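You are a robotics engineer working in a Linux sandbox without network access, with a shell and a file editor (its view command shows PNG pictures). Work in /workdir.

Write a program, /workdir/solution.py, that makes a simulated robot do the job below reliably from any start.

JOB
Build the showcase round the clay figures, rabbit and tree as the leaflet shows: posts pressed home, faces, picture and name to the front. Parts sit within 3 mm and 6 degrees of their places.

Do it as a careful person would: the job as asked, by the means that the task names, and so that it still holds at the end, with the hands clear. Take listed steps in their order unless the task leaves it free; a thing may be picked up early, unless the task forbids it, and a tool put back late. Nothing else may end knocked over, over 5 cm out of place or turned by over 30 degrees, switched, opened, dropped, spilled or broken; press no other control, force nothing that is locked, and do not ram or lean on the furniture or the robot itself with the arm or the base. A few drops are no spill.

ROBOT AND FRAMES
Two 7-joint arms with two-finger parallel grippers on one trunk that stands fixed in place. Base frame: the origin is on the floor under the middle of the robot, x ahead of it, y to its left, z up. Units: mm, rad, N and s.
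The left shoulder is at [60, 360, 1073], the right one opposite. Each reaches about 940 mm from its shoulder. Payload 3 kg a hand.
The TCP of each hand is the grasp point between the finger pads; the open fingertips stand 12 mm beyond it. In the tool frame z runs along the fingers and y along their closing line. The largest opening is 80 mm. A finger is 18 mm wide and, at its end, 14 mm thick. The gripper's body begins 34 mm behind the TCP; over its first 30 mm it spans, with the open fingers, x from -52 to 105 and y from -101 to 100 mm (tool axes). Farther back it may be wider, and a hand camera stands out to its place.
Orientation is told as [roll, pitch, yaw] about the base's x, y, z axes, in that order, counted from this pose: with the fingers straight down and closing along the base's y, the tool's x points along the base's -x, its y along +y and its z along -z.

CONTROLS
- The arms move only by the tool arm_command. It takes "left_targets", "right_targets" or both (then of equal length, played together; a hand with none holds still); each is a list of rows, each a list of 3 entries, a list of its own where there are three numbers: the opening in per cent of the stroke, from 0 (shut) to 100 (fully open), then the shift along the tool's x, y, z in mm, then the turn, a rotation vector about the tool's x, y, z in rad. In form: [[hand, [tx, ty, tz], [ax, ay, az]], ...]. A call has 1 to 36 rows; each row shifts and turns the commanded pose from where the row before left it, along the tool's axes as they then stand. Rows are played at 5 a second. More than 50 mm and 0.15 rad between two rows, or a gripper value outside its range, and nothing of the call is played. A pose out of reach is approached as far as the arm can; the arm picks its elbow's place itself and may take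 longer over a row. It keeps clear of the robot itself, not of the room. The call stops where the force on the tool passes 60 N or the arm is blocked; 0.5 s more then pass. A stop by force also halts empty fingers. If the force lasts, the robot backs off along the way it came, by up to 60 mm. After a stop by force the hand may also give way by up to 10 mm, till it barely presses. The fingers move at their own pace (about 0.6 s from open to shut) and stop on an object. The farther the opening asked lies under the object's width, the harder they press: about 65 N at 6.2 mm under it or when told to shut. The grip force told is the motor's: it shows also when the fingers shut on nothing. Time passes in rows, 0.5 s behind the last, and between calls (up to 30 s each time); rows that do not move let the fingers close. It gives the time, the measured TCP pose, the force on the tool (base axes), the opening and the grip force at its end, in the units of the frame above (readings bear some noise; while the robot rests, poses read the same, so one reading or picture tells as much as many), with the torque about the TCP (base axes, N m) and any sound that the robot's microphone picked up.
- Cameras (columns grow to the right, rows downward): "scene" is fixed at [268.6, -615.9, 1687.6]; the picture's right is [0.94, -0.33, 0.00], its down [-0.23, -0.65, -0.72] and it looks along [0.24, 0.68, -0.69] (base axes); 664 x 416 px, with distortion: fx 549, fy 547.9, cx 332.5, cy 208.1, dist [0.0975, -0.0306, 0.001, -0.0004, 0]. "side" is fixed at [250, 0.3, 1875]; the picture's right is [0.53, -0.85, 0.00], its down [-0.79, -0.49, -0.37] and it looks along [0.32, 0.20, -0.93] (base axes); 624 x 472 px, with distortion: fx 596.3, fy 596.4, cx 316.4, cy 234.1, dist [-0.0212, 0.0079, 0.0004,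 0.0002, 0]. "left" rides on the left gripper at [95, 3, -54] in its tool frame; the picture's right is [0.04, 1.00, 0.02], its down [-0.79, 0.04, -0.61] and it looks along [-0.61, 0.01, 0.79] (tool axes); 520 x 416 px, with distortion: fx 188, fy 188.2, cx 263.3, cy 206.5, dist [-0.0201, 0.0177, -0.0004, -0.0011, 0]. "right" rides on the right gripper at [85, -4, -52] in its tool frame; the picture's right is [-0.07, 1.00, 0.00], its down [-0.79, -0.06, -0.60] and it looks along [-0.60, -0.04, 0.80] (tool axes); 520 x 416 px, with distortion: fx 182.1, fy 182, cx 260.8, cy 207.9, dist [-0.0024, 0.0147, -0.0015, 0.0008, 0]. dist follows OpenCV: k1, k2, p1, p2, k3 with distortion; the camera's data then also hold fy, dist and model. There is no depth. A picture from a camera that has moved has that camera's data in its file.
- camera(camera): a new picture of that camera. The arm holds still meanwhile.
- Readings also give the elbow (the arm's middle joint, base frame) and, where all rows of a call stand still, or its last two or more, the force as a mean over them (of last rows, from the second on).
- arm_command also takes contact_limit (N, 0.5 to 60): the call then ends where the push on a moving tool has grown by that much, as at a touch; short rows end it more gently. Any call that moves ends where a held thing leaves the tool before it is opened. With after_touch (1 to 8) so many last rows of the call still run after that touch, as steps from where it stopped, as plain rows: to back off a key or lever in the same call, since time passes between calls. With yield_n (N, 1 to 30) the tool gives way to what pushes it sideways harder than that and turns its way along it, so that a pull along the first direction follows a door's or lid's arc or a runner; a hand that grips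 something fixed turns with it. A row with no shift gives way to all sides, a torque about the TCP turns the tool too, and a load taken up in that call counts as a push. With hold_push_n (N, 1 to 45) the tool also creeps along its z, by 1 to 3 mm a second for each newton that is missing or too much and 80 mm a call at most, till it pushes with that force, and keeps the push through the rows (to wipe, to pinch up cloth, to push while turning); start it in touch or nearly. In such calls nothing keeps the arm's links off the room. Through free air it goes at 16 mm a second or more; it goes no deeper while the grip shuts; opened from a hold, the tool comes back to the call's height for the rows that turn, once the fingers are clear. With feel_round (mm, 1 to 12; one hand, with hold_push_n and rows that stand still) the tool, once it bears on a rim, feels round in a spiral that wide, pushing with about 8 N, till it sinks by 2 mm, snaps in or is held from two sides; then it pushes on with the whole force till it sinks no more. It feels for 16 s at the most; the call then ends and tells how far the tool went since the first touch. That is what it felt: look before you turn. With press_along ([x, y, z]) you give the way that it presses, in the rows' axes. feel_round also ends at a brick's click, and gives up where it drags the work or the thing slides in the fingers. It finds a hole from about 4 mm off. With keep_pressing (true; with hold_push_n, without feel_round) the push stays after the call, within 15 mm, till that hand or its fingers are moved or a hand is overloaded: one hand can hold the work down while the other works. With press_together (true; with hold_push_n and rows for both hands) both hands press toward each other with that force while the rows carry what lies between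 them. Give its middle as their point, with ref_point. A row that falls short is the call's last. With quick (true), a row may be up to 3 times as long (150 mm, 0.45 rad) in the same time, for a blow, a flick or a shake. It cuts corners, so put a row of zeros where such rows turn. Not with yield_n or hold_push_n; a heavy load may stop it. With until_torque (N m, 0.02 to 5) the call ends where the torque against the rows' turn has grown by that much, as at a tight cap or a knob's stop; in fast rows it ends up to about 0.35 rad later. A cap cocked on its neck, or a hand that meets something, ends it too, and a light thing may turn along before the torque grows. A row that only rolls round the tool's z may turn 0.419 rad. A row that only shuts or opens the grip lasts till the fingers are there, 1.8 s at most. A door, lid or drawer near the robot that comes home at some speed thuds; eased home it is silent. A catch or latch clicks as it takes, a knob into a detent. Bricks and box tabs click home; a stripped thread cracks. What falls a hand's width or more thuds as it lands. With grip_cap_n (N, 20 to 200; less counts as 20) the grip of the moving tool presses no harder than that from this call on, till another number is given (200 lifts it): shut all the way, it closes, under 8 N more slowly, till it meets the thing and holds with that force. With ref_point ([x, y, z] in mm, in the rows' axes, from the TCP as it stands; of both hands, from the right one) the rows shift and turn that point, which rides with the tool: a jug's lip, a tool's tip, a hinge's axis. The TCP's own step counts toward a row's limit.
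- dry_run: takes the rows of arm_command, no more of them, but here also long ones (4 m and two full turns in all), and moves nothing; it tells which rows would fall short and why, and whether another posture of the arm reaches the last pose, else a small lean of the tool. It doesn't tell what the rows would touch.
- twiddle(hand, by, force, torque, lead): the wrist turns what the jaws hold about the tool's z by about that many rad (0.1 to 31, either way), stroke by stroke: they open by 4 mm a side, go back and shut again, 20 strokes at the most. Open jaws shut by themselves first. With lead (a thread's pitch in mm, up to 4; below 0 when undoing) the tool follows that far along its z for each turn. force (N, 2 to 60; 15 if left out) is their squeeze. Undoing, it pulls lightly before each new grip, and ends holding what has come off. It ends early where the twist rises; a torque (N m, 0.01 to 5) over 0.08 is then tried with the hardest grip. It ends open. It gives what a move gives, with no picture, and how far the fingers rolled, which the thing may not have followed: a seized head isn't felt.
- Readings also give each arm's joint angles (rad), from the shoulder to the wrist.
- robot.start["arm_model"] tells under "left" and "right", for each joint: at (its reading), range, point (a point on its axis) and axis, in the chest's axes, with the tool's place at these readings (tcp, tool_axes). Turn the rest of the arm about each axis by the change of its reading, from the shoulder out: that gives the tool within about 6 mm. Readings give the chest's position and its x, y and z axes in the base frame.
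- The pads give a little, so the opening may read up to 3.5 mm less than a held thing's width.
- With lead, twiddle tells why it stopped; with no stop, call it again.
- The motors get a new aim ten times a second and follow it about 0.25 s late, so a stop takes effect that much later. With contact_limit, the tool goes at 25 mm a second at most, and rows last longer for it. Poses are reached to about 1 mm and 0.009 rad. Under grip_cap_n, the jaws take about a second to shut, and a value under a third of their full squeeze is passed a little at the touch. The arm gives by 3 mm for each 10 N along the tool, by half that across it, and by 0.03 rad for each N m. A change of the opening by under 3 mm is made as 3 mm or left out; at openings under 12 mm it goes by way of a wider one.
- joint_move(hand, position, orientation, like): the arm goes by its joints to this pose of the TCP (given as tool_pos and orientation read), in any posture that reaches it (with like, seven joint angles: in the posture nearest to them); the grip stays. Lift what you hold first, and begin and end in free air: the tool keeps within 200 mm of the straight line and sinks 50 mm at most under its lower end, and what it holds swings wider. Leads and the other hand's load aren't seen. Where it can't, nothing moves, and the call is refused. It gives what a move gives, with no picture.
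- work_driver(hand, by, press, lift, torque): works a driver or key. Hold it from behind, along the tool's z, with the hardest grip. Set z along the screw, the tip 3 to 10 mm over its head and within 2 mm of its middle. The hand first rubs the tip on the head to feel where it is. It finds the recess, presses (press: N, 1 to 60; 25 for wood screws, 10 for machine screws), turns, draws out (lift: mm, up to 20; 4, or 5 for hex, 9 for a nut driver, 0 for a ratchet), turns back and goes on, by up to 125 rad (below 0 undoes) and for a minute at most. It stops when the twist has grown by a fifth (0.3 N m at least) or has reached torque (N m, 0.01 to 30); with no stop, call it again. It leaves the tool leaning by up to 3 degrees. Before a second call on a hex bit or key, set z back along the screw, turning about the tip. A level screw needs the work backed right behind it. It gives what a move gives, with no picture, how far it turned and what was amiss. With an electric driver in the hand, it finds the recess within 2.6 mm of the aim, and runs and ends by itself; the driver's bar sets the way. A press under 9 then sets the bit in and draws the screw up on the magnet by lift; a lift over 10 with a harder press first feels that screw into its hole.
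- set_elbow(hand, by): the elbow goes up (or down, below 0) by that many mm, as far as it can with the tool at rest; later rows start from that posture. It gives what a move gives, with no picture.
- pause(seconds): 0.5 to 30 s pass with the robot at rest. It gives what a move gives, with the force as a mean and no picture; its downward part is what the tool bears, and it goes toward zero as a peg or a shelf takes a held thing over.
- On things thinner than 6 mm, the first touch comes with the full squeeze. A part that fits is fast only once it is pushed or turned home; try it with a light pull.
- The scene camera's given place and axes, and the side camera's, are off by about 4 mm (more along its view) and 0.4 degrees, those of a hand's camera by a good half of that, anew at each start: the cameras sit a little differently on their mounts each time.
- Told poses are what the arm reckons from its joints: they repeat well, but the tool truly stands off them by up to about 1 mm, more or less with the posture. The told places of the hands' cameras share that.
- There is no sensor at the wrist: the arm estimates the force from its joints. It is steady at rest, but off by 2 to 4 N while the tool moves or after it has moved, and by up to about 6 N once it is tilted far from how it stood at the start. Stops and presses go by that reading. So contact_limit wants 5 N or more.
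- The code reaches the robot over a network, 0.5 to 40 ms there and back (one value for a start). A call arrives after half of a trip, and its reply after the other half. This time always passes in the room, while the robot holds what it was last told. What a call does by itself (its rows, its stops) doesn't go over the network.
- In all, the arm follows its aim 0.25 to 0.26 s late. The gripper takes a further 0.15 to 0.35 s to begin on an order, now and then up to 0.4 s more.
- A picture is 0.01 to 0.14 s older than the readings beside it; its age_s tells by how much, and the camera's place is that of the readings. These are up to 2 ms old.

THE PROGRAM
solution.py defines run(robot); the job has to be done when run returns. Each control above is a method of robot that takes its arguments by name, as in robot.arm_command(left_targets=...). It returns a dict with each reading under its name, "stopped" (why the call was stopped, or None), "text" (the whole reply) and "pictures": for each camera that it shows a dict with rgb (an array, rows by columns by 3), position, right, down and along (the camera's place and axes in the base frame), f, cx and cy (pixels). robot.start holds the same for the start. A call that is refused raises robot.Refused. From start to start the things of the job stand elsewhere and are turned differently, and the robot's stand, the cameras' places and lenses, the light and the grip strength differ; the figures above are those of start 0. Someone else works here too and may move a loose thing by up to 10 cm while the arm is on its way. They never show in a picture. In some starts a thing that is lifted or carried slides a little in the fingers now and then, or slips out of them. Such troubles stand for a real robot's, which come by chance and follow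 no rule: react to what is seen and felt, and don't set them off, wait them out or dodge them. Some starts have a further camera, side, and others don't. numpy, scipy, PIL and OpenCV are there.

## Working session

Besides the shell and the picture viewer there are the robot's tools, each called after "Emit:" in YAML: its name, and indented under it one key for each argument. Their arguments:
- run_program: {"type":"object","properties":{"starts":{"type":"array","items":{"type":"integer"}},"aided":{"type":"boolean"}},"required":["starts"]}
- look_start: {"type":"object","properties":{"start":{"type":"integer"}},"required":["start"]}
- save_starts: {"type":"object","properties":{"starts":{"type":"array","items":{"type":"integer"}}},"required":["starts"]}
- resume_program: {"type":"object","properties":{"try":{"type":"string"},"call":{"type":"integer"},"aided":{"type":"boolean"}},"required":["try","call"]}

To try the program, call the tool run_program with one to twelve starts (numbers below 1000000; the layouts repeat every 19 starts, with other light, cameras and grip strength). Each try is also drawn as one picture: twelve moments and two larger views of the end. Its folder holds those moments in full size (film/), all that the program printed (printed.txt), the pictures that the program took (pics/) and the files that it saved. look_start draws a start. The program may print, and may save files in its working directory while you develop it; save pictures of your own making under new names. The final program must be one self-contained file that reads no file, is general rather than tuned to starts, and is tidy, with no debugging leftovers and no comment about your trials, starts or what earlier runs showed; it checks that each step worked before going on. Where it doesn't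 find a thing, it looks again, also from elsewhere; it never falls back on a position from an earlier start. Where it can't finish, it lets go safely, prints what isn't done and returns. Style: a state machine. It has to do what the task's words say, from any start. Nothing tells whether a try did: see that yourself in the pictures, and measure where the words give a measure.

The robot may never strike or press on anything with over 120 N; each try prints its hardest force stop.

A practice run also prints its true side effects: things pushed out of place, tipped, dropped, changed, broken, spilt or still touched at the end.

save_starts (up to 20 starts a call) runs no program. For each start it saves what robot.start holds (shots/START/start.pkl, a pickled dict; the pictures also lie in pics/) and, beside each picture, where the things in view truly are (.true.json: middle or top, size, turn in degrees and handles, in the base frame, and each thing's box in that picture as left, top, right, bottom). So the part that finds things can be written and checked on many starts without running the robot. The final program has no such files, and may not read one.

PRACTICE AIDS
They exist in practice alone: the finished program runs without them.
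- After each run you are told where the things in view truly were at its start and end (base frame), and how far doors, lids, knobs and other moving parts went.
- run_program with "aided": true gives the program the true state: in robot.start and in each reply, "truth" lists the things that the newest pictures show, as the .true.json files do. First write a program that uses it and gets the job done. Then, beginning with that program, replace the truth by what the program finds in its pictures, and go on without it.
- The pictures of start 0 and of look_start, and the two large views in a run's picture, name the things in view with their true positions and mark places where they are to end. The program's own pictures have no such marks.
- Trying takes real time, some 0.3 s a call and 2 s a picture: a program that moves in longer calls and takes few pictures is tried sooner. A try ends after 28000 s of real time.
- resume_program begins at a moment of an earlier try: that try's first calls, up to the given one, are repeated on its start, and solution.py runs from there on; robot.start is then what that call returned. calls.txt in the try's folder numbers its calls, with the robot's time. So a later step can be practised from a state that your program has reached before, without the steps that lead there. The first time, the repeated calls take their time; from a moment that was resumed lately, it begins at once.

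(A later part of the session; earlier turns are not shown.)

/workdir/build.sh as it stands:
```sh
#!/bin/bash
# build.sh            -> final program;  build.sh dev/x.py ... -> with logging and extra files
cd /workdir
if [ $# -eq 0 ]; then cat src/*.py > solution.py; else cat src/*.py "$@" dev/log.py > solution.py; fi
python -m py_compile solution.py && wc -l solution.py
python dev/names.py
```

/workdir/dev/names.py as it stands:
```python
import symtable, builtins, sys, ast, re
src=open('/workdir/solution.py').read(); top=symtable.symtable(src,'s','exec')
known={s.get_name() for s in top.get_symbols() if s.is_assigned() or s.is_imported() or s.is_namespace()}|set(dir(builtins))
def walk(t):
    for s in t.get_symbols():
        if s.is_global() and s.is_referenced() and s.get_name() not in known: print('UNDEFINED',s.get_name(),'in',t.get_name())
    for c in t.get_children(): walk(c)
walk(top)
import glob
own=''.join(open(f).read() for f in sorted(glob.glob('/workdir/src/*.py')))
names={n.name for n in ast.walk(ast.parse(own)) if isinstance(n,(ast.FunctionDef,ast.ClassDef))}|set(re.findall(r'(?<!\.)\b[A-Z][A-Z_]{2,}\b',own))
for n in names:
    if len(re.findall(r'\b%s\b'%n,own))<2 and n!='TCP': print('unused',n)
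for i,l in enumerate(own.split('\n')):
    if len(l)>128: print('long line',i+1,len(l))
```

Emit:
run_program:
  starts: [533,534,535,536,537,538,539,540,541,545]

```text
start 533: the program ran to its end; ended at 1042 s after 543 calls; force stops 0; side effects: none; picture: runs/035_start533/film.png
truly, at the start (base frame, mm): pink clay figure middle [496.0, 311.0, 801.0], turned -147.0 degrees; purple clay figure middle [507.0, 270.0, 801.0], turned 77.0 degrees; green clay tree middle [474.0, 207.0, 804.0], turned 118.0 degrees; white clay rabbit middle [689.0, 122.0, 786.0], turned -72.0 degrees; painted blue backdrop middle [695.0, 261.0, 814.0], turned -95.0 degrees; wide clear pane middle [649.0, 265.0, 814.0], turned -95.0 degrees; narrow clear pane middle [603.0, 269.0, 814.0], turned -95.0 degrees; narrow clear pane middle [557.0, 272.0, 814.0], turned -95.0 degrees; showcase lid middle [467.0, -132.0, 784.0], turned 54.0 degrees; gold name plate middle [597.0, -142.0, 777.0], turned 85.0 degrees; grooved corner post middle [665.0, -76.0, 825.0], turned -100.0 degrees; grooved corner post middle [661.0, -123.0, 825.0], turned 85.0 degrees; grooved corner post middle [657.0, -170.0, 825.0], turned 173.0 degrees; grooved corner post middle [653.0, -217.0, 825.0], turned 0.0 degrees; oblong showcase plinth middle [538.0, 74.0, 772.0], turned -95.0 degrees; apple doll arm middle [685.0, 475.0, 770.0], turned -95.0 degrees
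truly, at the end (base frame, mm): pink clay figure middle [544.0, 116.0, 819.0], turned -94.0 degrees; purple clay figure middle [541.0, 72.0, 819.0], turned -95.0 degrees; green clay tree middle [568.0, 25.0, 821.0], turned 162.0 degrees; white clay rabbit middle [521.0, 29.0, 804.0], turned -95.0 degrees; painted blue backdrop middle [600.0, 68.0, 833.0], turned -95.0 degrees; wide clear pane middle [498.0, 76.0, 833.0], turned -95.0 degrees; narrow clear pane middle [543.0, -4.0, 833.0], turned -5.0 degrees; narrow clear pane middle [555.0, 148.0, 833.0], turned -5.0 degrees; showcase lid middle [548.0, 73.0, 899.0], turned 85.0 degrees; gold name plate middle [475.0, 79.0, 789.0], turned -95.0 degrees; grooved corner post middle [491.0, 0.0, 833.0], turned -95.0 degrees; grooved corner post middle [606.0, 144.0, 833.0], turned 85.0 degrees; grooved corner post middle [504.0, 153.0, 833.0], turned 175.0 degrees; grooved corner post middle [593.0, -9.0, 833.0], turned -5.0 degrees; pink doll bodice middle [704.0, 552.0, 774.0], turned -95.0 degrees; folded teal t-shirt middle [596.0, -694.0, 779.0], turned -93.0 degrees
Setback: the plinth seems to have been moved
The showcase is built.

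start 534: the program ran to its end; ended at 1190 s after 623 calls; force stops 0; side effects: none; picture: runs/035_start534/film.png
truly, at the start (base frame, mm): pink clay figure middle [626.0, 174.0, 803.0], turned -98.0 degrees; purple clay figure middle [736.0, -48.0, 803.0], turned -7.0 degrees; green clay tree middle [570.0, 86.0, 805.0], turned -29.0 degrees; white clay rabbit middle [578.0, 140.0, 788.0], turned -27.0 degrees; painted blue backdrop middle [741.0, 109.0, 816.0], turned -102.0 degrees; wide clear pane middle [786.0, 100.0, 816.0], turned -102.0 degrees; narrow clear pane middle [696.0, 119.0, 816.0], turned -102.0 degrees; narrow clear pane middle [651.0, 128.0, 816.0], turned -102.0 degrees; showcase lid middle [511.0, -272.0, 785.0], turned 98.0 degrees; gold name plate middle [638.0, -289.0, 779.0], turned 78.0 degrees; grooved corner post middle [713.0, -232.0, 827.0], turned 79.0 degrees; grooved corner post middle [704.0, -278.0, 827.0], turned 85.0 degrees; grooved corner post middle [694.0, -324.0, 827.0], turned -94.0 degrees; grooved corner post middle [684.0, -371.0, 827.0], turned 78.0 degrees; oblong showcase plinth middle [606.0, -67.0, 774.0], turned -102.0 degrees; showcase work board middle [636.0, -79.0, 764.0], turned -102.0 degrees
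truly, at the end (base frame, mm): pink clay figure middle [620.0, -27.0, 821.0], turned -102.0 degrees; purple clay figure middle [612.0, -69.0, 821.0], turned -101.0 degrees; green clay tree middle [631.0, -119.0, 823.0], turned -91.0 degrees; white clay rabbit middle [586.0, -110.0, 805.0], turned -102.0 degrees; painted blue backdrop middle [669.0, -82.0, 835.0], turned -102.0 degrees; wide clear pane middle [568.0, -61.0, 835.0], turned -102.0 degrees; narrow clear pane middle [603.0, -147.0, 835.0], turned -12.0 degrees; narrow clear pane middle [634.0, 4.0, 835.0], turned -12.0 degrees; showcase lid middle [619.0, -70.0, 901.0], turned 78.0 degrees; gold name plate middle [547.0, -55.0, 791.0], turned -102.0 degrees; grooved corner post middle [552.0, -135.0, 835.0], turned 78.0 degrees; grooved corner post middle [585.0, 15.0, 835.0], turned 78.0 degrees; grooved corner post middle [653.0, -157.0, 835.0], turned -102.0 degrees; grooved corner post middle [685.0, -6.0, 835.0], turned 78.0 degrees; teal t-shirt middle [677.0, -589.0, 772.0], its own corners (two of the hem, then the upper outer ends) [[624.0, -601.0, 753.0], [683.0, -584.0, 752.0], [697.0, -656.0, 751.0], [659.0, -467.0, 751.0]], the middle of its top edge [729.0, -564.0, 752.0], 22% lying open; folded teal t-shirt middle [567.0, -836.0, 781.0], turned -101.0 degrees
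Setback: the post slipped out of the fingers
Setback: the narrow pane did not go in
The showcase is built.

start 535: the program ran to its end; ended at 1042 s after 534 calls; force stops 0; side effects: none; picture: runs/035_start535/film.png
truly, at the start (base frame, mm): pink clay figure middle [518.0, 336.0, 789.0], turned 72.0 degrees; purple clay figure middle [724.0, 248.0, 789.0], turned 88.0 degrees; green clay tree middle [545.0, 270.0, 792.0], turned 140.0 degrees; white clay rabbit middle [502.0, 392.0, 775.0], turned 125.0 degrees; painted blue backdrop middle [729.0, 366.0, 802.0], turned -78.0 degrees; wide clear pane middle [685.0, 357.0, 802.0], turned -78.0 degrees; narrow clear pane middle [641.0, 348.0, 802.0], turned -78.0 degrees; narrow clear pane middle [597.0, 338.0, 802.0], turned -78.0 degrees; showcase lid middle [629.0, -76.0, 772.0], turned -55.0 degrees; gold name plate middle [749.0, -38.0, 766.0], turned 102.0 degrees; grooved corner post middle [794.0, 42.0, 813.0], turned -166.0 degrees; grooved corner post middle [803.0, -3.0, 813.0], turned 102.0 degrees; grooved corner post middle [812.0, -48.0, 813.0], turned 107.0 degrees; grooved corner post middle [822.0, -93.0, 813.0], turned 102.0 degrees; apple doll arm middle [661.0, 580.0, 759.0], turned -78.0 degrees
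truly, at the end (base frame, mm): pink clay figure middle [628.0, 189.0, 806.0], turned -78.0 degrees; purple clay figure middle [637.0, 148.0, 806.0], turned -78.0 degrees; green clay tree middle [675.0, 110.0, 809.0], turned -157.0 degrees; white clay rabbit middle [630.0, 102.0, 792.0], turned -80.0 degrees; painted blue backdrop middle [694.0, 158.0, 821.0], turned -78.0 degrees; wide clear pane middle [595.0, 138.0, 821.0], turned -78.0 degrees; narrow clear pane middle [660.0, 75.0, 821.0], turned 12.0 degrees; narrow clear pane middle [629.0, 222.0, 821.0], turned 12.0 degrees; showcase lid middle [645.0, 149.0, 884.0], turned -78.0 degrees; gold name plate middle [574.0, 134.0, 778.0], turned -78.0 degrees; grooved corner post middle [611.0, 65.0, 821.0], turned -168.0 degrees; grooved corner post middle [580.0, 212.0, 821.0], turned -168.0 degrees; grooved corner post middle [709.0, 86.0, 821.0], turned 102.0 degrees; grooved corner post middle [678.0, 233.0, 821.0], turned 102.0 degrees; apple doll arm middle [661.0, 580.0, 759.0], turned -78.0 degrees; pink doll bodice middle [658.0, 657.0, 763.0], turned -78.0 degrees
The showcase is built.

start 536: the program ran to its end; ended at 681 s after 344 calls; force stops 0; side effects: none; picture: runs/035_start536/film.png
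truly, at the start (base frame, mm): pink clay figure middle [831.0, 207.0, 792.0], turned 39.0 degrees; purple clay figure middle [651.0, 342.0, 792.0], turned -155.0 degrees; green clay tree middle [617.0, 249.0, 794.0], turned 174.0 degrees; white clay rabbit middle [622.0, 294.0, 778.0], turned 76.0 degrees; painted blue backdrop middle [775.0, 308.0, 803.0], turned -88.0 degrees; wide clear pane middle [817.0, 309.0, 803.0], turned -88.0 degrees; narrow clear pane middle [733.0, 306.0, 803.0], turned -88.0 degrees; narrow clear pane middle [691.0, 305.0, 803.0], turned -88.0 degrees; showcase lid middle [655.0, -87.0, 775.0], turned -66.0 degrees; gold name plate middle [769.0, -67.0, 769.0], turned 92.0 degrees; grooved corner post middle [824.0, 0.0, 813.0], turned 92.0 degrees; grooved corner post middle [825.0, -43.0, 813.0], turned 92.0 degrees; grooved corner post middle [826.0, -86.0, 813.0], turned -91.0 degrees; grooved corner post middle [827.0, -129.0, 813.0], turned 92.0 degrees; oblong showcase plinth middle [694.0, 123.0, 765.0], turned -88.0 degrees; showcase work board middle [722.0, 119.0, 756.0], turned -88.0 degrees
truly, at the end (base frame, mm): pink clay figure middle [697.0, 166.0, 807.0], turned -87.0 degrees; purple clay figure middle [698.0, 126.0, 807.0], turned -88.0 degrees; green clay tree middle [727.0, 86.0, 810.0], turned -141.0 degrees; white clay rabbit middle [685.0, 85.0, 794.0], turned -87.0 degrees; painted blue backdrop middle [776.0, 308.0, 803.0], turned -88.0 degrees; wide clear pane middle [818.0, 309.0, 803.0], turned -88.0 degrees; narrow clear pane middle [734.0, 307.0, 803.0], turned -88.0 degrees; narrow clear pane middle [692.0, 305.0, 803.0], turned -88.0 degrees; showcase lid middle [655.0, -86.0, 775.0], turned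 -66.0 degrees; gold name plate middle [769.0, -67.0, 769.0], turned 92.0 degrees; grooved corner post middle [660.0, 55.0, 821.0], turned -179.0 degrees; grooved corner post middle [657.0, 195.0, 821.0], turned 92.0 degrees; grooved corner post middle [754.0, 58.0, 821.0], turned -89.0 degrees; grooved corner post middle [827.0, -129.0, 813.0], turned 92.0 degrees; apple doll arm middle [797.0, 550.0, 764.0], turned -88.0 degrees; pink doll bodice middle [808.0, 624.0, 768.0], turned -88.0 degrees
Setback: there is no room to take the post
Setback: there is no room to take the post
Setback: there is no room to take the post
Setback: there is no room to take the post
Setback: there is no room to take the post
Not done: post, backdrop, narrow pane, narrow pane, wide pane, lid, name plate

start 537: the program ran to its end; ended at 1004 s after 506 calls; force stops 0; side effects: none; picture: runs/035_start537/film.png
truly, at the start (base frame, mm): pink clay figure middle [567.0, 128.0, 786.0], turned 98.0 degrees; purple clay figure middle [578.0, 179.0, 786.0], turned 62.0 degrees; green clay tree middle [584.0, 51.0, 789.0], turned 36.0 degrees; white clay rabbit middle [769.0, -45.0, 771.0], turned 179.0 degrees; painted blue backdrop middle [781.0, 102.0, 799.0], turned -94.0 degrees; wide clear pane middle [735.0, 105.0, 799.0], turned -94.0 degrees; narrow clear pane middle [689.0, 108.0, 799.0], turned -94.0 degrees; narrow clear pane middle [643.0, 111.0, 799.0], turned -94.0 degrees; showcase lid middle [566.0, -312.0, 769.0], turned 72.0 degrees; gold name plate middle [690.0, -302.0, 762.0], turned 86.0 degrees; grooved corner post middle [756.0, -235.0, 810.0], turned 86.0 degrees; grooved corner post middle [753.0, -282.0, 810.0], turned 87.0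 degrees; grooved corner post middle [750.0, -329.0, 810.0], turned 175.0 degrees; grooved corner post middle [747.0, -376.0, 810.0], turned 86.0 degrees; oblong showcase plinth middle [627.0, -88.0, 757.0], turned -94.0 degrees; showcase work board middle [657.0, -95.0, 748.0], turned -94.0 degrees
truly, at the end (base frame, mm): pink clay figure middle [632.0, -45.0, 804.0], turned -94.0 degrees; purple clay figure middle [630.0, -87.0, 804.0], turned -93.0 degrees; green clay tree middle [658.0, -134.0, 806.0], turned -7.0 degrees; white clay rabbit middle [611.0, -132.0, 789.0], turned -93.0 degrees; painted blue backdrop middle [689.0, -92.0, 818.0], turned -94.0 degrees; wide clear pane middle [587.0, -84.0, 818.0], turned -94.0 degrees; narrow clear pane middle [632.0, -165.0, 818.0], turned -4.0 degrees; narrow clear pane middle [643.0, -12.0, 818.0], turned -4.0 degrees; showcase lid middle [638.0, -89.0, 884.0], turned 86.0 degrees; gold name plate middle [564.0, -83.0, 774.0], turned -93.0 degrees; grooved corner post middle [582.0, -161.0, 819.0], turned 86.0 degrees; grooved corner post middle [592.0, -8.0, 819.0], turned 86.0 degrees; grooved corner post middle [684.0, -168.0, 819.0], turned 176.0 degrees; grooved corner post middle [694.0, -15.0, 819.0], turned 86.0 degrees; teal t-shirt middle [772.0, -594.0, 755.0], its own corners (two of the hem, then the upper outer ends) [[720.0, -614.0, 737.0], [776.0, -588.0, 735.0], [800.0, -657.0, 735.0], [736.0, -476.0, 735.0]], the middle of its top edge [819.0, -562.0, 735.0], 22% lying open; blue doll boot middle [796.0, 629.0, 758.0], turned -82.0 degrees
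The showcase is built.

start 538: the program ran to its end; ended at 559 s after 222 calls; force stops 0; side effects: none; picture: runs/035_start538/film.png
truly, at the start (base frame, mm): pink clay figure middle [607.0, 228.0, 795.0], turned 159.0 degrees; purple clay figure middle [632.0, 160.0, 795.0], turned 11.0 degrees; green clay tree middle [620.0, 105.0, 797.0], turned 169.0 degrees; white clay rabbit middle [835.0, 67.0, 780.0], turned 36.0 degrees; painted blue backdrop middle [823.0, 171.0, 807.0], turned -91.0 degrees; wide clear pane middle [777.0, 172.0, 807.0], turned -91.0 degrees; narrow clear pane middle [732.0, 174.0, 807.0], turned -91.0 degrees; narrow clear pane middle [686.0, 175.0, 807.0], turned -91.0 degrees; showcase lid middle [638.0, -245.0, 777.0], turned -113.0 degrees; gold name plate middle [749.0, -234.0, 771.0], turned 89.0 degrees; grooved corner post middle [812.0, -164.0, 818.0], turned 89.0 degrees; grooved corner post middle [811.0, -211.0, 818.0], turned 5.0 degrees; grooved corner post middle [810.0, -258.0, 818.0], turned 89.0 degrees; grooved corner post middle [809.0, -304.0, 818.0], turned 89.0 degrees; oblong showcase plinth middle [678.0, -23.0, 766.0], turned -91.0 degrees; apple doll arm middle [803.0, 388.0, 764.0], turned -91.0 degrees
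truly, at the end (base frame, mm): pink clay figure middle [607.0, 228.0, 795.0], turned 159.0 degrees; purple clay figure middle [632.0, 160.0, 795.0], turned 11.0 degrees; green clay tree middle [710.0, -69.0, 814.0], turned 65.0 degrees; white clay rabbit middle [869.0, 62.0, 762.0], turned 82.0 degrees; painted blue backdrop middle [823.0, 171.0, 807.0], turned -91.0 degrees; wide clear pane middle [777.0, 172.0, 807.0], turned -91.0 degrees; narrow clear pane middle [732.0, 174.0, 807.0], turned -91.0 degrees; narrow clear pane middle [686.0, 175.0, 807.0], turned -91.0 degrees; showcase lid middle [638.0, -245.0, 777.0], turned -113.0 degrees; gold name plate middle [749.0, -234.0, 771.0], turned 89.0 degrees; grooved corner post middle [812.0, -164.0, 818.0], turned 89.0 degrees; grooved corner post middle [811.0, -211.0, 818.0], turned 5.0 degrees; grooved corner post middle [810.0, -258.0, 818.0], turned 89.0 degrees; grooved corner post middle [809.0, -304.0, 818.0], turned 89.0 degrees; pink doll bodice middle [817.0, 465.0, 768.0], turned -91.0 degrees; teal t-shirt middle [843.0, -523.0, 764.0], its own corners (two of the hem, then the upper outer ends) [[792.0, -545.0, 745.0], [847.0, -517.0, 744.0], [874.0, -586.0, 743.0], [802.0, -407.0, 744.0]], the middle of its top edge [890.0, -489.0, 744.0], 22% lying open
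Setback: the fingers did not get the rabbit
Setback: the rabbit was not found
Setback: there is no room to take the rabbit
Setback: there is no room to take the rabbit
Setback: there is no room to take the rabbit
Setback: there is no room to take the rabbit
Not done: rabbit, pink figure, purple figure, post, post, post, post, backdrop, narrow pane, narrow pane, wide pane, lid, name plate

start 539: the program ran to its end; ended at 1096 s after 560 calls; force stops 0; side effects: none; picture: runs/035_start539/film.png
truly, at the start (base frame, mm): pink clay figure middle [643.0, 204.0, 784.0], turned 118.0 degrees; purple clay figure middle [606.0, 128.0, 784.0], turned 30.0 degrees; green clay tree middle [607.0, 82.0, 787.0], turned -47.0 degrees; white clay rabbit middle [762.0, -50.0, 770.0], turned 129.0 degrees; painted blue backdrop middle [816.0, 110.0, 797.0], turned -102.0 degrees; wide clear pane middle [772.0, 119.0, 797.0], turned -102.0 degrees; narrow clear pane middle [727.0, 128.0, 797.0], turned -102.0 degrees; narrow clear pane middle [683.0, 138.0, 797.0], turned -102.0 degrees; showcase lid middle [558.0, -247.0, 767.0], turned -103.0 degrees; gold name plate middle [671.0, -273.0, 760.0], turned 78.0 degrees; grooved corner post middle [745.0, -216.0, 808.0], turned 78.0 degrees; grooved corner post middle [736.0, -261.0, 808.0], turned 78.0 degrees; grooved corner post middle [726.0, -307.0, 808.0], turned 81.0 degrees; grooved corner post middle [716.0, -352.0, 808.0], turned 81.0 degrees; oblong showcase plinth middle [640.0, -54.0, 755.0], turned -102.0 degrees; showcase work board middle [668.0, -66.0, 746.0], turned -102.0 degrees
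truly, at the end (base frame, mm): pink clay figure middle [652.0, -13.0, 802.0], turned -101.0 degrees; purple clay figure middle [644.0, -54.0, 802.0], turned -103.0 degrees; green clay tree middle [664.0, -104.0, 804.0], turned 10.0 degrees; white clay rabbit middle [620.0, -94.0, 787.0], turned -102.0 degrees; painted blue backdrop middle [701.0, -65.0, 816.0], turned -102.0 degrees; wide clear pane middle [602.0, -45.0, 816.0], turned -101.0 degrees; narrow clear pane middle [635.0, -129.0, 816.0], turned -11.0 degrees; narrow clear pane middle [666.0, 18.0, 816.0], turned -12.0 degrees; showcase lid middle [652.0, -55.0, 880.0], turned -101.0 degrees; gold name plate middle [580.0, -40.0, 773.0], turned -101.0 degrees; grooved corner post middle [587.0, -120.0, 816.0], turned 78.0 degrees; grooved corner post middle [617.0, 29.0, 816.0], turned 79.0 degrees; grooved corner post middle [686.0, -140.0, 816.0], turned 78.0 degrees; grooved corner post middle [716.0, 9.0, 816.0], turned 78.0 degrees; teal t-shirt middle [711.0, -576.0, 754.0], its own corners (two of the hem, then the upper outer ends) [[657.0, -588.0, 735.0], [716.0, -571.0, 734.0], [730.0, -643.0, 733.0], [692.0, -454.0, 734.0]], the middle of its top edge [763.0, -551.0, 734.0], 22% lying open; folded teal t-shirt middle [601.0, -823.0, 763.0], turned -101.0 degrees
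Setback: the narrow pane slipped out of the fingers
Setback: the wide pane slipped out of the fingers
The showcase is built.

start 540: the program ran to its end; ended at 1042 s after 519 calls; force stops 0; side effects: none; picture: runs/035_start540/film.png
truly, at the start (base frame, mm): pink clay figure middle [491.0, 448.0, 792.0], turned -114.0 degrees; purple clay figure middle [519.0, 378.0, 792.0], turned -66.0 degrees; green clay tree middle [513.0, 324.0, 794.0], turned 41.0 degrees; white clay rabbit middle [709.0, 309.0, 778.0], turned 67.0 degrees; painted blue backdrop middle [705.0, 416.0, 804.0], turned -81.0 degrees; wide clear pane middle [663.0, 409.0, 804.0], turned -81.0 degrees; narrow clear pane middle [620.0, 403.0, 804.0], turned -81.0 degrees; narrow clear pane middle [577.0, 396.0, 804.0], turned -81.0 degrees; showcase lid middle [586.0, 3.0, 776.0], turned 115.0 degrees; gold name plate middle [704.0, 28.0, 769.0], turned 99.0 degrees; grooved corner post middle [750.0, 103.0, 814.0], turned 100.0 degrees; grooved corner post middle [757.0, 59.0, 814.0], turned 11.0 degrees; grooved corner post middle [764.0, 16.0, 814.0], turned 99.0 degrees; grooved corner post middle [770.0, -28.0, 814.0], turned 99.0 degrees; oblong showcase plinth middle [603.0, 211.0, 765.0], turned -81.0 degrees; showcase work board middle [632.0, 211.0, 756.0], turned -81.0 degrees
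truly, at the end (base frame, mm): pink clay figure middle [601.0, 249.0, 808.0], turned -81.0 degrees; purple clay figure middle [607.0, 209.0, 808.0], turned -81.0 degrees; green clay tree middle [642.0, 172.0, 810.0], turned 91.0 degrees; white clay rabbit middle [599.0, 165.0, 794.0], turned -82.0 degrees; painted blue backdrop middle [662.0, 217.0, 822.0], turned -81.0 degrees; wide clear pane middle [567.0, 202.0, 822.0], turned -81.0 degrees; narrow clear pane middle [603.0, 281.0, 822.0], turned 9.0 degrees; narrow clear pane middle [626.0, 139.0, 822.0], turned 9.0 degrees; showcase lid middle [615.0, 210.0, 883.0], turned -81.0 degrees; gold name plate middle [546.0, 200.0, 781.0], turned -82.0 degrees; grooved corner post middle [556.0, 274.0, 822.0], turned 99.0 degrees; grooved corner post middle [578.0, 132.0, 822.0], turned 8.0 degrees; grooved corner post middle [672.0, 146.0, 822.0], turned 99.0 degrees; grooved corner post middle [650.0, 288.0, 822.0], turned 9.0 degrees; apple doll arm middle [652.0, 641.0, 764.0], turned -81.0 degrees; red hat flower middle [734.0, 603.0, 760.0], turned -81.0 degrees
The showcase is built.

start 541: the program ran to its end; ended at 1048 s after 555 calls; force stops 0; side effects: none; picture: runs/035_start541/film.png
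truly, at the start (base frame, mm): pink clay figure middle [444.0, 333.0, 788.0], turned 170.0 degrees; purple clay figure middle [450.0, 404.0, 788.0], turned 81.0 degrees; green clay tree middle [483.0, 294.0, 790.0], turned 68.0 degrees; white clay rabbit middle [646.0, 300.0, 774.0], turned 21.0 degrees; painted blue backdrop middle [639.0, 390.0, 799.0], turned -77.0 degrees; wide clear pane middle [598.0, 381.0, 799.0], turned -77.0 degrees; narrow clear pane middle [558.0, 371.0, 799.0], turned -77.0 degrees; narrow clear pane middle [517.0, 362.0, 799.0], turned -77.0 degrees; showcase lid middle [573.0, -9.0, 772.0], turned 10.0 degrees; gold name plate middle [666.0, 17.0, 766.0], turned 103.0 degrees; grooved corner post middle [706.0, 93.0, 809.0], turned 103.0 degrees; grooved corner post middle [715.0, 51.0, 809.0], turned 103.0 degrees; grooved corner post middle [725.0, 10.0, 809.0], turned 111.0 degrees; grooved corner post middle [734.0, -32.0, 809.0], turned 103.0 degrees; apple doll arm middle [571.0, 617.0, 761.0], turned -77.0 degrees; red hat flower middle [656.0, 586.0, 757.0], turned -77.0 degrees
truly, at the end (base frame, mm): pink clay figure middle [550.0, 224.0, 803.0], turned -77.0 degrees; purple clay figure middle [559.0, 186.0, 803.0], turned -77.0 degrees; green clay tree middle [595.0, 152.0, 805.0], turned 95.0 degrees; white clay rabbit middle [554.0, 143.0, 790.0], turned -77.0 degrees; painted blue backdrop middle [585.0, 453.0, 800.0], turned -78.0 degrees; wide clear pane middle [593.0, 379.0, 799.0], turned -77.0 degrees; narrow clear pane middle [559.0, 372.0, 799.0], turned -77.0 degrees; narrow clear pane middle [518.0, 362.0, 799.0], turned -77.0 degrees; showcase lid middle [573.0, -9.0, 772.0], turned 10.0 degrees;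 gold name plate middle [666.0, 17.0, 766.0], turned 103.0 degrees; grooved corner post middle [537.0, 109.0, 817.0], turned -167.0 degrees; grooved corner post middle [505.0, 244.0, 817.0], turned 103.0 degrees; grooved corner post middle [627.0, 130.0, 817.0], turned 103.0 degrees; grooved corner post middle [595.0, 265.0, 817.0], turned 104.0 degrees; apple doll arm middle [571.0, 617.0, 761.0], turned -77.0 degrees; red hat flower middle [656.0, 586.0, 757.0], turned -77.0 degrees
Setback: the left arm did not get there (stopped in row 9 (left hand): the held thing left the tool; the commanded pose is now the measured one)
Setback: the backdrop was not found
Setback: the backdrop was not found
Setback: the backdrop was not found
Setback: the backdrop was not found
Setback: the backdrop was not found
Not done: backdrop, narrow pane, narrow pane, wide pane, lid, name plate

start 545: the program ran to its end; ended at 1025 s after 531 calls; force stops 0; side effects: none; picture: runs/035_start545/film.png
truly, at the start (base frame, mm): pink clay figure middle [516.0, 164.0, 792.0], turned -153.0 degrees; purple clay figure middle [531.0, 224.0, 792.0], turned 125.0 degrees; green clay tree middle [510.0, 109.0, 794.0], turned 138.0 degrees; white clay rabbit middle [680.0, 16.0, 778.0], turned -110.0 degrees; painted blue backdrop middle [709.0, 129.0, 803.0], turned -100.0 degrees; wide clear pane middle [667.0, 137.0, 803.0], turned -100.0 degrees; narrow clear pane middle [626.0, 144.0, 803.0], turned -100.0 degrees; narrow clear pane middle [584.0, 151.0, 803.0], turned -100.0 degrees; showcase lid middle [474.0, -241.0, 776.0], turned -24.0 degrees; gold name plate middle [587.0, -229.0, 770.0], turned 80.0 degrees; grooved corner post middle [654.0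, -174.0, 814.0], turned 169.0 degrees; grooved corner post middle [646.0, -217.0, 814.0], turned 80.0 degrees; grooved corner post middle [639.0, -259.0, 814.0], turned 80.0 degrees; grooved corner post middle [632.0, -301.0, 814.0], turned -9.0 degrees; apple doll arm middle [734.0, 364.0, 765.0], turned -100.0 degrees; showcase leaflet middle [817.0, -144.0, 876.0], turned -100.0 degrees
truly, at the end (base frame, mm): pink clay figure middle [561.0, 9.0, 808.0], turned -101.0 degrees; purple clay figure middle [554.0, -30.0, 808.0], turned -100.0 degrees; green clay tree middle [574.0, -75.0, 810.0], turned -160.0 degrees; white clay rabbit middle [532.0, -68.0, 794.0], turned -104.0 degrees; painted blue backdrop middle [608.0, -39.0, 821.0], turned -100.0 degrees; wide clear pane middle [515.0, -23.0, 821.0], turned -101.0 degrees; narrow clear pane middle [574.0, 38.0, 821.0], turned -10.0 degrees; narrow clear pane middle [548.0, -100.0, 821.0], turned -10.0 degrees; showcase lid middle [562.0, -32.0, 881.0], turned -100.0 degrees; gold name plate middle [495.0, -19.0, 781.0], turned -101.0 degrees; grooved corner post middle [503.0, -92.0, 821.0], turned 170.0 degrees; grooved corner post middle [595.0, -108.0, 821.0], turned 80.0 degrees; grooved corner post middle [620.0, 29.0, 821.0], turned 80.0 degrees; grooved corner post middle [528.0, 46.0, 821.0], turned -10.0 degrees; teal t-shirt middle [638.0, -546.0, 765.0], its own corners (two of the hem, then the upper outer ends) [[585.0, -560.0, 747.0], [643.0, -541.0, 745.0], [660.0, -612.0, 745.0], [615.0, -425.0, 745.0]], the middle of its top edge [689.0, -519.0, 745.0], 22% lying open; blue doll boot middle [793.0, 666.0, 768.0], turned -88.0 degrees
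Setback: the right arm did not get there (it fell short)
The showcase is built.
```

```bash
cd /workdir && cat src/50_plan.py && sed -n 302,500p src/70_parts.py
```

```text
# ---------------------------------------------------------------- room for the hand

# Solids are upright prisms with rounded corners in the board's frame:
# x, y, yaw, half width, half depth, radius of the corners and top.

TABLE = (0, 310, 0, 900, 500, 0, -12)
BOARD = (5, 32, 0, 290, 125, 0, 0)
PANE_RACK = (-195, 67, 0, 35, 80, 0, 15)
POST_RACK = (205, 135, 0, 85, 15, 0, 14)
HOLDER = (205, 75, 0, 20, 12, 0, 8)
PAD = (210, -30, 0, 50, 40, 0, 10)
GROUND = [TABLE, BOARD, PANE_RACK, POST_RACK, HOLDER, PAD]
SLOTS = 0, 45, 90, 135
STOCK = ([(-195, y + 2, 0, half, 1.5, 5, 101) for y, half in zip(SLOTS, (42, 42, 67, 67))]
         + [(x, 135, 0, 8, 8, 0, 120) for x in (135, 181, 227, 273)])
KEEP_OFF = [(-620, 360, 0, 300, 300, 0, 50), (650, 350, 0, 300, 300, 0, 50)]
OPEN_SPOTS = [(x, -135, TABLE[6]) for x in (0, -140, 140)] + [(-190, -55, 0), (PAD[0], PAD[1], PAD[6])]
LEAFLET_NORMAL = np.array([0, -0.892, 0.451])

# A grasp has the TCP at a point of the thing. At yaw 0 the fingers close along its x and the camera
# is on its -y side; pitch leans the hand toward the camera's side, and roll turns all that about the thing's y.
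# spin is how far the closing fingers turn the thing about its z, and drag how far they shift it on the board.
Grasp = namedtuple("Grasp", "point yaw pitch width opening cost roll spin drag", defaults=[0.0, 0.0, np.zeros(3)])
Plan = namedtuple("Plan", "arm grasp source goal")


def box_points(low, high, step):
    """Points on the faces of a box."""
    sides = [np.linspace(a, b, max(2, math.ceil((b - a) / step) + 1)) for a, b in zip(low, high)]
    points = np.array(list(itertools.product(*sides)))
    return points[np.any((points == low) | (points == high), 1)]


FINGER_POINTS = np.vstack([box_points((-9, 0, -8), (9, 14.5, 12), 5), box_points((-10, 6, -16), (10, 21, -14), 5),
                           box_points((-11, 11, -34), (11, 27, -23), 6)])
BODY_POINTS = np.vstack([box_points((-21, -101, -70), (21, 101, -35), 12),
                         box_points((-32, -101, -110), (32, 101, -80), 30),
                         box_points((-53, -18, -83), (-30, 18, -45), 10),
                         box_points((80, -20, -60), (104, 20, -46), 10),
                         box_points((68, -20, -86), (116, 20, -60), 12),
                         box_points((-70, -70, -270), (70, 70, -112), 45)])


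def finger_points(opening):
    return np.vstack([(FINGER_POINTS + (0, opening / 2, 0)) * (1, s, 1) for s in (-1, 1)])


def hand_points(*openings):
    return np.vstack([BODY_POINTS, *map(finger_points, openings)])


def tips_over(floor, pitch, scale):
    """The height of a grasp at which the fingertips stay just over a floor."""
    return floor + (12 * abs(math.cos(pitch)) + 9 * abs(math.sin(pitch)) + 2) / scale


def held_by(grasp, scale):
    """The thing's frame in the tool's axes."""
    axes = (turn([0, grasp.roll, 0]) @ turn_z(grasp.yaw + math.pi / 2) @ turn([0, -grasp.pitch, 0]) @ FINGERS_DOWN).T
    return Frame(-scale * axes @ grasp.point, axes, scale)


def as_gripped(frame, grasp):
    return frame.shifted(grasp.drag).child((0, 0, 0), grasp.spin)


def beside(points, solids):
    """For each solid and point, how far the point lies beside the solid as seen from above."""
    x, y, yaw, width, depth, radius, _ = np.array(solids, float).T[:, :, None]
    flat = (points[:, 0] - x + 1j * (points[:, 1] - y)) * np.exp(-1j * yaw)
    dx, dy = np.abs(flat.real) - width, np.abs(flat.imag) - depth
    return np.hypot(np.maximum(dx, 0), np.maximum(dy, 0)) + np.minimum(np.maximum(dx, dy), 0) - radius


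def top_under(points, solids, margin=0.0):
    return np.max(np.where(beside(points, solids) < margin, np.array(solids)[:, 6:], TABLE[6]), 0)


def in_sight(points, eye, solids):
    steps = (points + np.arange(2, 150, 4)[:, None, None] * unit(eye - points)).reshape(-1, 3)
    return np.all((top_under(steps, solids, -0.5) < steps[:, 2]).reshape(-1, len(points)), 0)


def gap_to(points, solids):
    """The least distance from the points to the solids; heights are better known and count double."""
    aside, above = beside(points, solids), 2 * (points[:, 2] - np.array(solids)[:, 6:])
    return np.min(np.hypot(np.maximum(aside, 0), np.maximum(above, 0)) + np.minimum(np.maximum(aside, above), 0))


def clearance(arm, pose, opening, solids):
    """How near the hand comes to anything at this pose."""
    points = arm.board.to_local(frame_of(pose).to_base(hand_points(opening)))
    return arm.board.scale * min(gap_to(points, solids), np.min(arm.leaflet.to_local(points) @ LEAFLET_NORMAL) - 6)


def strain(arm, pose, rise, opening, solids):
    """What speaks against this pose; infinite where the arm cannot take it and rise from it."""
    twist, lean = abs(pose[3] - arm.easy_yaw(pose)), np.linalg.norm(pose[4:])
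    slack, fold = sorted([arm.slack(pose), arm.slack(shifted(pose, rise * UP))])
    if twist > 2.5 + 0.4 * lean or slack < 10 or fold > 465 or lean > 1.25:
        return math.inf
    room = clearance(arm, pose, opening, solids)
    tightness = math.inf if room < -0.5 else 40 * (room < 1.5) + max(9 - room, 0) ** 2 / 12
    return 0.1 * twist + max(twist - 1.8, 0) + 1.5 * lean + max(35 - slack, 0) ** 2 / 150 + tightness


def ranked_plans(arms, grasps, sources, goals, solids):
    """The plans with their costs, the cheapest first. A grasp's sources and the goals are frames with costs."""
    def strain_at(plan, frame, rise, opening):
        pose = plan.arm.holding(held_by(plan.grasp, plan.arm.board.scale), frame)
        return strain(plan.arm, pose, rise, opening, solids)

    def add(cost, plan, checked=False):
        if cost < math.inf:
            heapq.heappush(heap, (cost, next(order), plan, checked))

    heap, order = [], itertools.count()
    for grasp in grasps:
        for (rank, arm), (extra, source) in itertools.product(enumerate(arms), sources(grasp)):
            add(0.7 * rank + extra + grasp.cost, Plan(arm, grasp, as_gripped(source, grasp), None))
    while heap:
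        cost, _, plan, checked = heapq.heappop(heap)
        if checked:
            yield cost, plan
        elif plan.goal:
            add(cost + strain_at(plan, plan.goal, 140, plan.grasp.width + RELEASE), plan, True)
        else:
            cost += strain_at(plan, plan.source, 60, plan.grasp.opening)
            for extra, goal in goals:
                add(cost + extra, plan._replace(goal=goal))
class Tree(Figure):
    bulk = [(0, 0, 20, 36), (0, 0, 17, 52), (0, 0, 12, 70), (0, 0, 9, 78), (0, 0, 5, 85)]
    holds = [((0, 0, 60), 30.5), ((0, 0, 31), 39.0), ((0, 0, 5), 30.0)]
    symmetry, sights, leeway = 24, Thing.sights, (2.8, 0.14)


class Post(Thing):
    """Its origin is at its shoulder, over the tenon."""

    bulk = [(8, 8, 0, 100), (0, 0, 3, 108)]
    foot, nest, entry, symmetry, push, snaps = 10.0, (POST_RACK, 14), 10.0, 4, 15.0, True
    grid, blur, sure, leeway, loose = 1.5, 1.3, 0.5, (9.0, 0.3), False
    most_raised, most_rolled, recline = 13.0, 0.72, (8.0, 0.0)

    @property
    def play(self):
        """It comes out of its rack quite upright."""
        return Thing.play if self.fallen else (1, 0.3, 2, 0.004, 0.008, 0.004)

    @staticmethod
    def edges(eye):
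        rows = []
        for yaw in turns(4):
            side = LEVEL.child((0, 0, 0), yaw)
            x, y, z = side.to_local(eye)
            face = [np.zeros((0, 9))]
            for s in (-1, 1):
                if y < -8 or z > 100:
                    face.append(line((2 * s, -8, 100), (8 * s, -8, 100), 2, trim=0.35))
                if -y - 8 > 0.4 * abs(x):
                    face += [line((2 * s, -8, 0), (2 * s, -8, 100), 12, (-s, 0, 0), 0.04),
                             line((2 * s, -8, 0), (8 * s, -8, 0), 2, trim=0.4)]
                if y < -8 and s * x < 8:
                    face.append(line((8 * s, -8, 0), (8 * s, -8, 100), 12, trim=0.04))
            rows.append(side.edges(np.vstack(face)))
        return {PLAIN: np.vstack(rows)}

    def judged(self, frame, shots):
        """Where it has fallen, its dark grooves have to show in their own right."""
        votes, count = np.sum([edge_votes(shot, frame.edges(rows[rows[:, 6:].any(1)]), NO_SHIFT, 1.3)
                               for shot, rows in self.views(frame, shots).items()], 0)[:, 0]
        return min(self.edge_score(frame, shots)[0], votes / (count + 12) if self.fallen else 1.0), frame

    def stances(self):
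        return [LEVEL.child((0, 0, self.foot), yaw) for yaw in spaced(0.5 * self.fallen, 0.5)]

    def falls(self):
        """It may lie flat or lean on something."""
        leant = [LEVEL.child((0, 0, 8), heading).child((0, 0, 0), 0, (lean, 0))
                 for lean, count in ((0.25, 8), (0.55, 12), (0.9, 16), (1.25, 20)) for heading in turns(count)]
        return ([self.laid(heading) for heading in turns(30, math.pi)]
                + [frame.shifted(-self.middle(frame) * (1, 1, 0)) for frame in leant])

    def twins(self, frame):
        return [frame.child((0, 0, 100), 0, (math.pi, 0))]

    def oriented(self, frame, shots):
        """Where it lies, the brass pin tells its top."""
        def yellow(way):
            pin = way.to_base([(x, y, z) for x in (-1, 1) for y in (-1, 1) for z in (103, 105, 107)])
            return sum(np.sum(np.sort(-tint(shot.sample(shot.project(pin)))[:, 1])[-6:]) for shot in shots)

        return max([frame, *self.twins(frame)], key=yellow) if tilt_of(frame) > 0.3 else frame

    def beds(self):
        roll = math.atan2(*-self.frame.axes[2, :2])
        return [self.laid(heading, roll - wrap(roll, math.pi / 2)) for heading in turns(8)]

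    def grasps(self, scale):
        heights = [(78, 0.0), (90, 0.6), (55, 1.0)] + [(32, 1.5), (12, 2.5)] * self.lying
        return [Grasp((0, 0, z), yaw, pitch, 16 * scale, 16 * scale + 11, cost + 12 * abs(spin), spin=spin)
                for z, cost in heights for yaw in turns(4) for pitch in self.pitches for spin in spaced(0.3 * self.lying, 0.15)]


class Slab(Thing):
    """A flat part that stands on its edge, with its length along x and its front, if it has one, toward -y."""

    sights = (0.4, -0.3, -1.2)

    def outline(self, eye):
        length, thickness, _, height = self.bulk[0]
        rows = box_outline((2 * length, 2 * thickness, height), eye, height / 14)
        return rows[(rows[:, 2] > 0.1) | (np.abs(rows[:, 0]) > length - 9)]

    def faces(self, frame, shots, reach, heights):
        """For each shot that shows a face well: 1 for the front or -1 for the back, and its tints at the heights."""
        x, z = np.meshgrid(np.linspace(-reach, reach, 40), heights)
        for shot in shots:
            way = unit(frame.to_local(shot.place) - (0, 0, z.mean()))[1]
            pixels = shot.project(frame.to_base(np.stack([x, np.full(x.shape, np.sign(way) * self.bulk[0][1]), z], -1)))
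            if abs(way) > 0.25 and shot.shows(pixels).all():
                yield -np.sign(way), tint(shot.sample(pixels)) - tint(shot.tone)

    def frontness(self, frame, shots):
        """Above zero where the shots say that the frame has it the right way round."""
        return 0.0

    def ways_round(self, frame):
        return [frame, frame.child((0, 0, 0), math.pi)]

    def oriented(self, frame, shots):
        ways = self.ways_round(frame)
        fronts = [self.frontness(way, shots) + self.facing * (way is frame) for way in ways]
        self.facing = min(max(fronts), 0.3)
        return ways[np.argmax(fronts)]


class Pane(Slab):
    nest, side, entry, symmetry, sure = (PANE_RACK, 3), "left", 100.0, 2, 0.27
    spread, give = (3, 3, 1, 0.06, 0.003, 0.05), 16.0
    hides, guided, loose = False, True, False

    def __init__(self, name, length, place, yaw=0.0):
        super().__init__(name, (*place, PLINTH_TOP), yaw)
        self.bulk = [(length / 2, 1.5, 0, 98)]

    def edges(self, eye):
        return {GLASS: self.outline(eye)}

    def stances(self):
        return [LEVEL.child((0, 0, 0), 0, (lean, 0)) for lean in (-0.07, 0, 0.07)]

    def matches(self, board, shots, tiles, fallen):
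        """It can only stand in a slot of the rack."""
        slots = [np.array([(PANE_RACK[0] + x, y, self.nest[1]) for x in spaced(24, self.grid)]) for y in SLOTS]
        return super().matches(board, shots, slots, fallen)

    def blueness(self, frame, shots):
        sky = [np.median(face[..., 1] - face[..., 0]) for _, face in self.faces(frame, shots, 40, (42, 50))]
        return min(sky, default=0.0)

    def measure(self, frame, shots):
        """It scores nothing where a pane of the other length fits better, or where it is painted and should not be."""
        score, frame = super().measure(frame, shots)
        other = Pane("other pane", 230 - 2 * self.bulk[0][0], (0, 0))
        rival = other.best_of([frame], shots, np.outer(spaced(25, 25), frame.axes[:, 0]) * frame.scale)[0]
        return score * (score > rival and (self.blueness(frame, shots) > 0.3) == self.hides), frame

    def measure_held(self, held, shot):
        """The hand's camera sees it only edge on."""
        return 0.0, held

    def sources(self, grasp):
        """It has some play in the rack. Fingers that lean farther take only its very edge, so as not to prise at the rack."""
        def leant(lean):
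            play = np.clip(lean, -0.07, 0.07)
            return upright.child((0, 0, 0), 0, (play, 0)).child((0, 0, 94), 0, (lean - play, 0)).child((0, 0, -94))

        upright = stood_up(self.frame)
        return [(15 * abs(lean), leant(lean)) for lean in spaced(0.43 if grasp.point[2] > self.height else 0.08, 0.07)]

    def way_back(self, source, solids):
        """One that came out aslant goes back upright into a nearer slot, if one is free."""
        for y in SLOTS[1::-1]:
            slot = LEVEL.child((PANE_RACK[0], y, self.nest[1]), math.pi * round(source.yaw / math.pi))
            if tilt_of(source) > 0.1 and top_under(slot.origin[None], solids, 5)[0] <= PANE_RACK[6]:
                return slot
        return source.shifted(self.frame.origin - source.origin)

    def goals(self, plinth):
        """Where the posts are in the fingers' way, it is left to slide the last bit."""
        return [(short / 2, goal.shifted(short * UP)) for _, goal in super().goals(plinth) for short in (0, 6, 12)]

    def grasps(self, scale):
        return [Grasp((x, 0, z), yaw, pitch, 3.0, 20.0, cost + abs(x) / 25)
                for z, cost in ((90, 0.0), (99, 2.5)) for x in spaced(self.bulk[0][0] - 20, 12.5)
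                for yaw in (-math.pi / 2, math.pi / 2) for pitch in PITCHES]


class Backdrop(Pane):
    hides, symmetry, sure = True, 1, 0.38

    def frontness(self, frame, shots):
        """The front has a yellow sun in its blue; the back is plain."""
        return sum(side * (np.ptp(face[..., 1].mean(0)) - 0.35) for side, face in self.faces(frame, shots, 55, (74, 77, 80)))


class Lid(Thing):
    bulk = [(85, 60, 0, 6), (0, 0, 11, 25)]
    entry, symmetry, grid, blur, hides = 8.0, 2, 6.0, 4.0, False
    play = (2, 0.5, 1, 0.01, 0.03, 0.05)
    nest = ((*PAD[:5], 30, 0), PAD[6])

    def solids(self, frame):
        """Once it is on the case, there is room under its rim."""
        (x, y, yaw, width, depth, *rest), knob = super().solids(frame)
        return [(x, y, yaw, width, depth - 8 * self.built, *rest), knob]

    def edges(self, eye):
        knob = ring(0, 0, 24.5, 10.8, 30, 1)
        knob[knob[:, :2] @ eye[:2] > 10.8 ** 2, 2] = 14.5
        holes = [ring(x, y - 10, 6, 2.85, 6) for x, y in HOLES]
        return {PLAIN: np.vstack([oblong(0, 0, 6, 170, 120, (12, 9)), *holes]), BRASS: knob}

    def stances(self):
        return [LEVEL.child((0, 0, 0), yaw) for yaw in turns(30, math.pi)]

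    falls = stances
```

View /workdir/runs/035_start541/film.png

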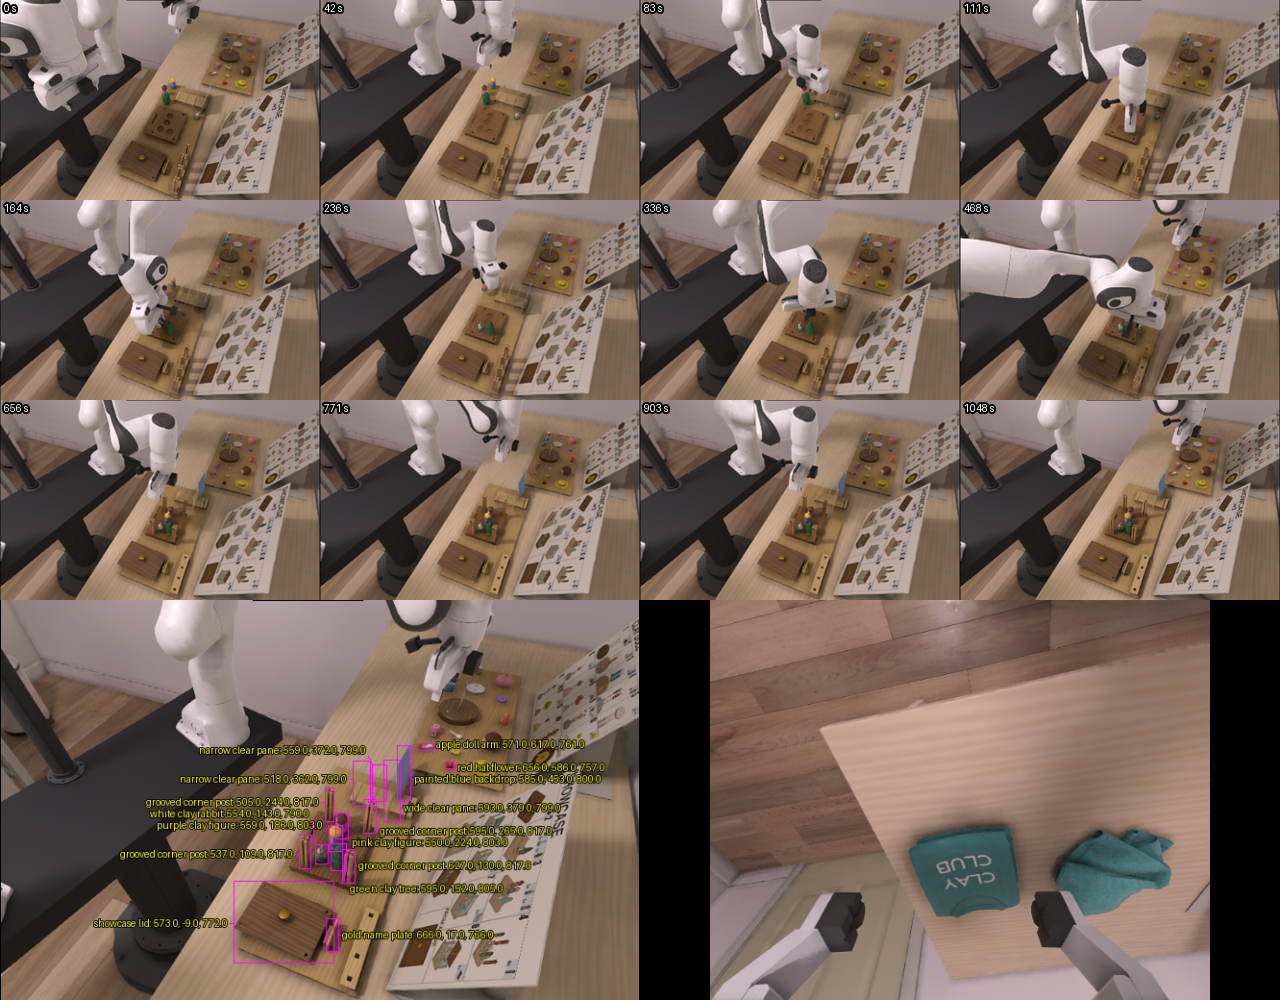

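```bash
cd /workdir && cp solution.py old/solution_035.py && ./build.sh dev/trace.py && cat dev/why.py | head -60
```

```text
2186 solution.py
# bench state of a run at a call; reasons why plans fail.  why.py START CALL
exec(open('/workdir/dev/vlib.py').read())
from collections import Counter
class R_: pass
def bench_at(run,call):
    R=Run(run) if not isinstance(run,Run) else run; st=R.state(call); r=R_(); r.start=R.start
    parts=sum(leaflet(),[]); b=Bench(r,parts)
    tr=open(f'/workdir/runs/{R.name}/trace.txt').read()
    import re
    for k,a in b.arms.items():
        d=[d for d in R.info if d['side']==k and d['board']]
        a.board=Frame(*(d or [d for d in R.info if d['board']])[-1]['board'])
        m=re.search(k+r' \[.*leaflet \((\S+) (\S+) (\S+)\) y(\S+)',tr); v=[float(x) for x in m.groups()]
        a.leaflet=LEVEL.child(v[:3],np.radians(v[3]))
    b.arm=b.arms[st['arm']]; b.stock=st['stock']; b.plinth.frame=Frame(*st['plinth'])
    for c,n in re.findall(r'#(\d+) !! SKIP (.*)',tr):
        if int(c)<=call and len(parts)>len(st['frames']): parts.remove([p for p in parts if p.name==n][0])
    for p,f,bu in zip(parts,st['frames'],st['built']): p.frame=f and Frame(*f); p.built=bu
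    part=parts[st['part']] if st['part'] is not None else None
    if part and part.frame and part.lying: part.lose()
    return R,b,part
def reason(b,arm,pose,rise,opening,solids):
    twist, lean = abs(pose[3] - arm.easy_yaw(pose)), np.linalg.norm(pose[4:])
    slack = min(arm.slack(pose), arm.slack(shifted(pose, rise * UP)))
    if lean>1.25: return 'lean'
    if twist > 2.5 + 0.4 * lean: return 'twist'
    if slack<10: return 'slack'
    room=clearance(arm,pose,opening,solids)
    if room>=1.5: return 'ok'
    H=hand_points(opening); P=arm.board.to_local(frame_of(pose).to_base(H))
    g=[gap_to(P,[s]) for s in solids]; i=int(np.argmin(g))
    if g[i]*arm.board.scale>room+1e-6: return 'leaflet %.0f'%room
    j=np.argmin([gap_to(p[None],[solids[i]]) for p in P])
    return 'room %.1f %s pt %s'%(room,np.round(np.array(solids[i],float)).astype(int),H[j].round().astype(int))
if __name__=='__main__':
    R,b,part=bench_at(int(sys.argv[1]),int(sys.argv[2])); k=b.arm.board.scale
    print(part.name,part.frame.origin,'mid',part.middle(part.frame),'axis',part.frame.axes[:,2],'up in own',part.frame.axes[2])
    ground = GROUND + b.plinth.solids(b.plinth.frame); S=b.solids(part); n=0
    for g0 in part.grasps(k):
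        g=part.raised(g0,ground,k) if part.lying else g0
        for a in b.arms.values():
            P=a.holding(held_by(g,k),part.sources()[0][1]); r=reason(b,a,P,60,g.opening,S)
            if r not in('lean',) and n<int(sys.argv[3]) and np.linalg.norm(P[4:])<0.9:
                n+=1
                goals=Counter(reason(b,a,a.holding(held_by(g,k),f),140,g.width+10,S).split(' ')[0] for _,f in part.goals(b.plinth.frame)+part.stopovers()) if r=='ok' else ''
                print(a.side[0],np.array(g.point),'y%d p%.2f'%(np.degrees(g.yaw),g.pitch),'fits' if part.fits_hand(g,k) else 'NOFIT','lean %.2f'%np.linalg.norm(P[4:]),r,dict(goals))
```

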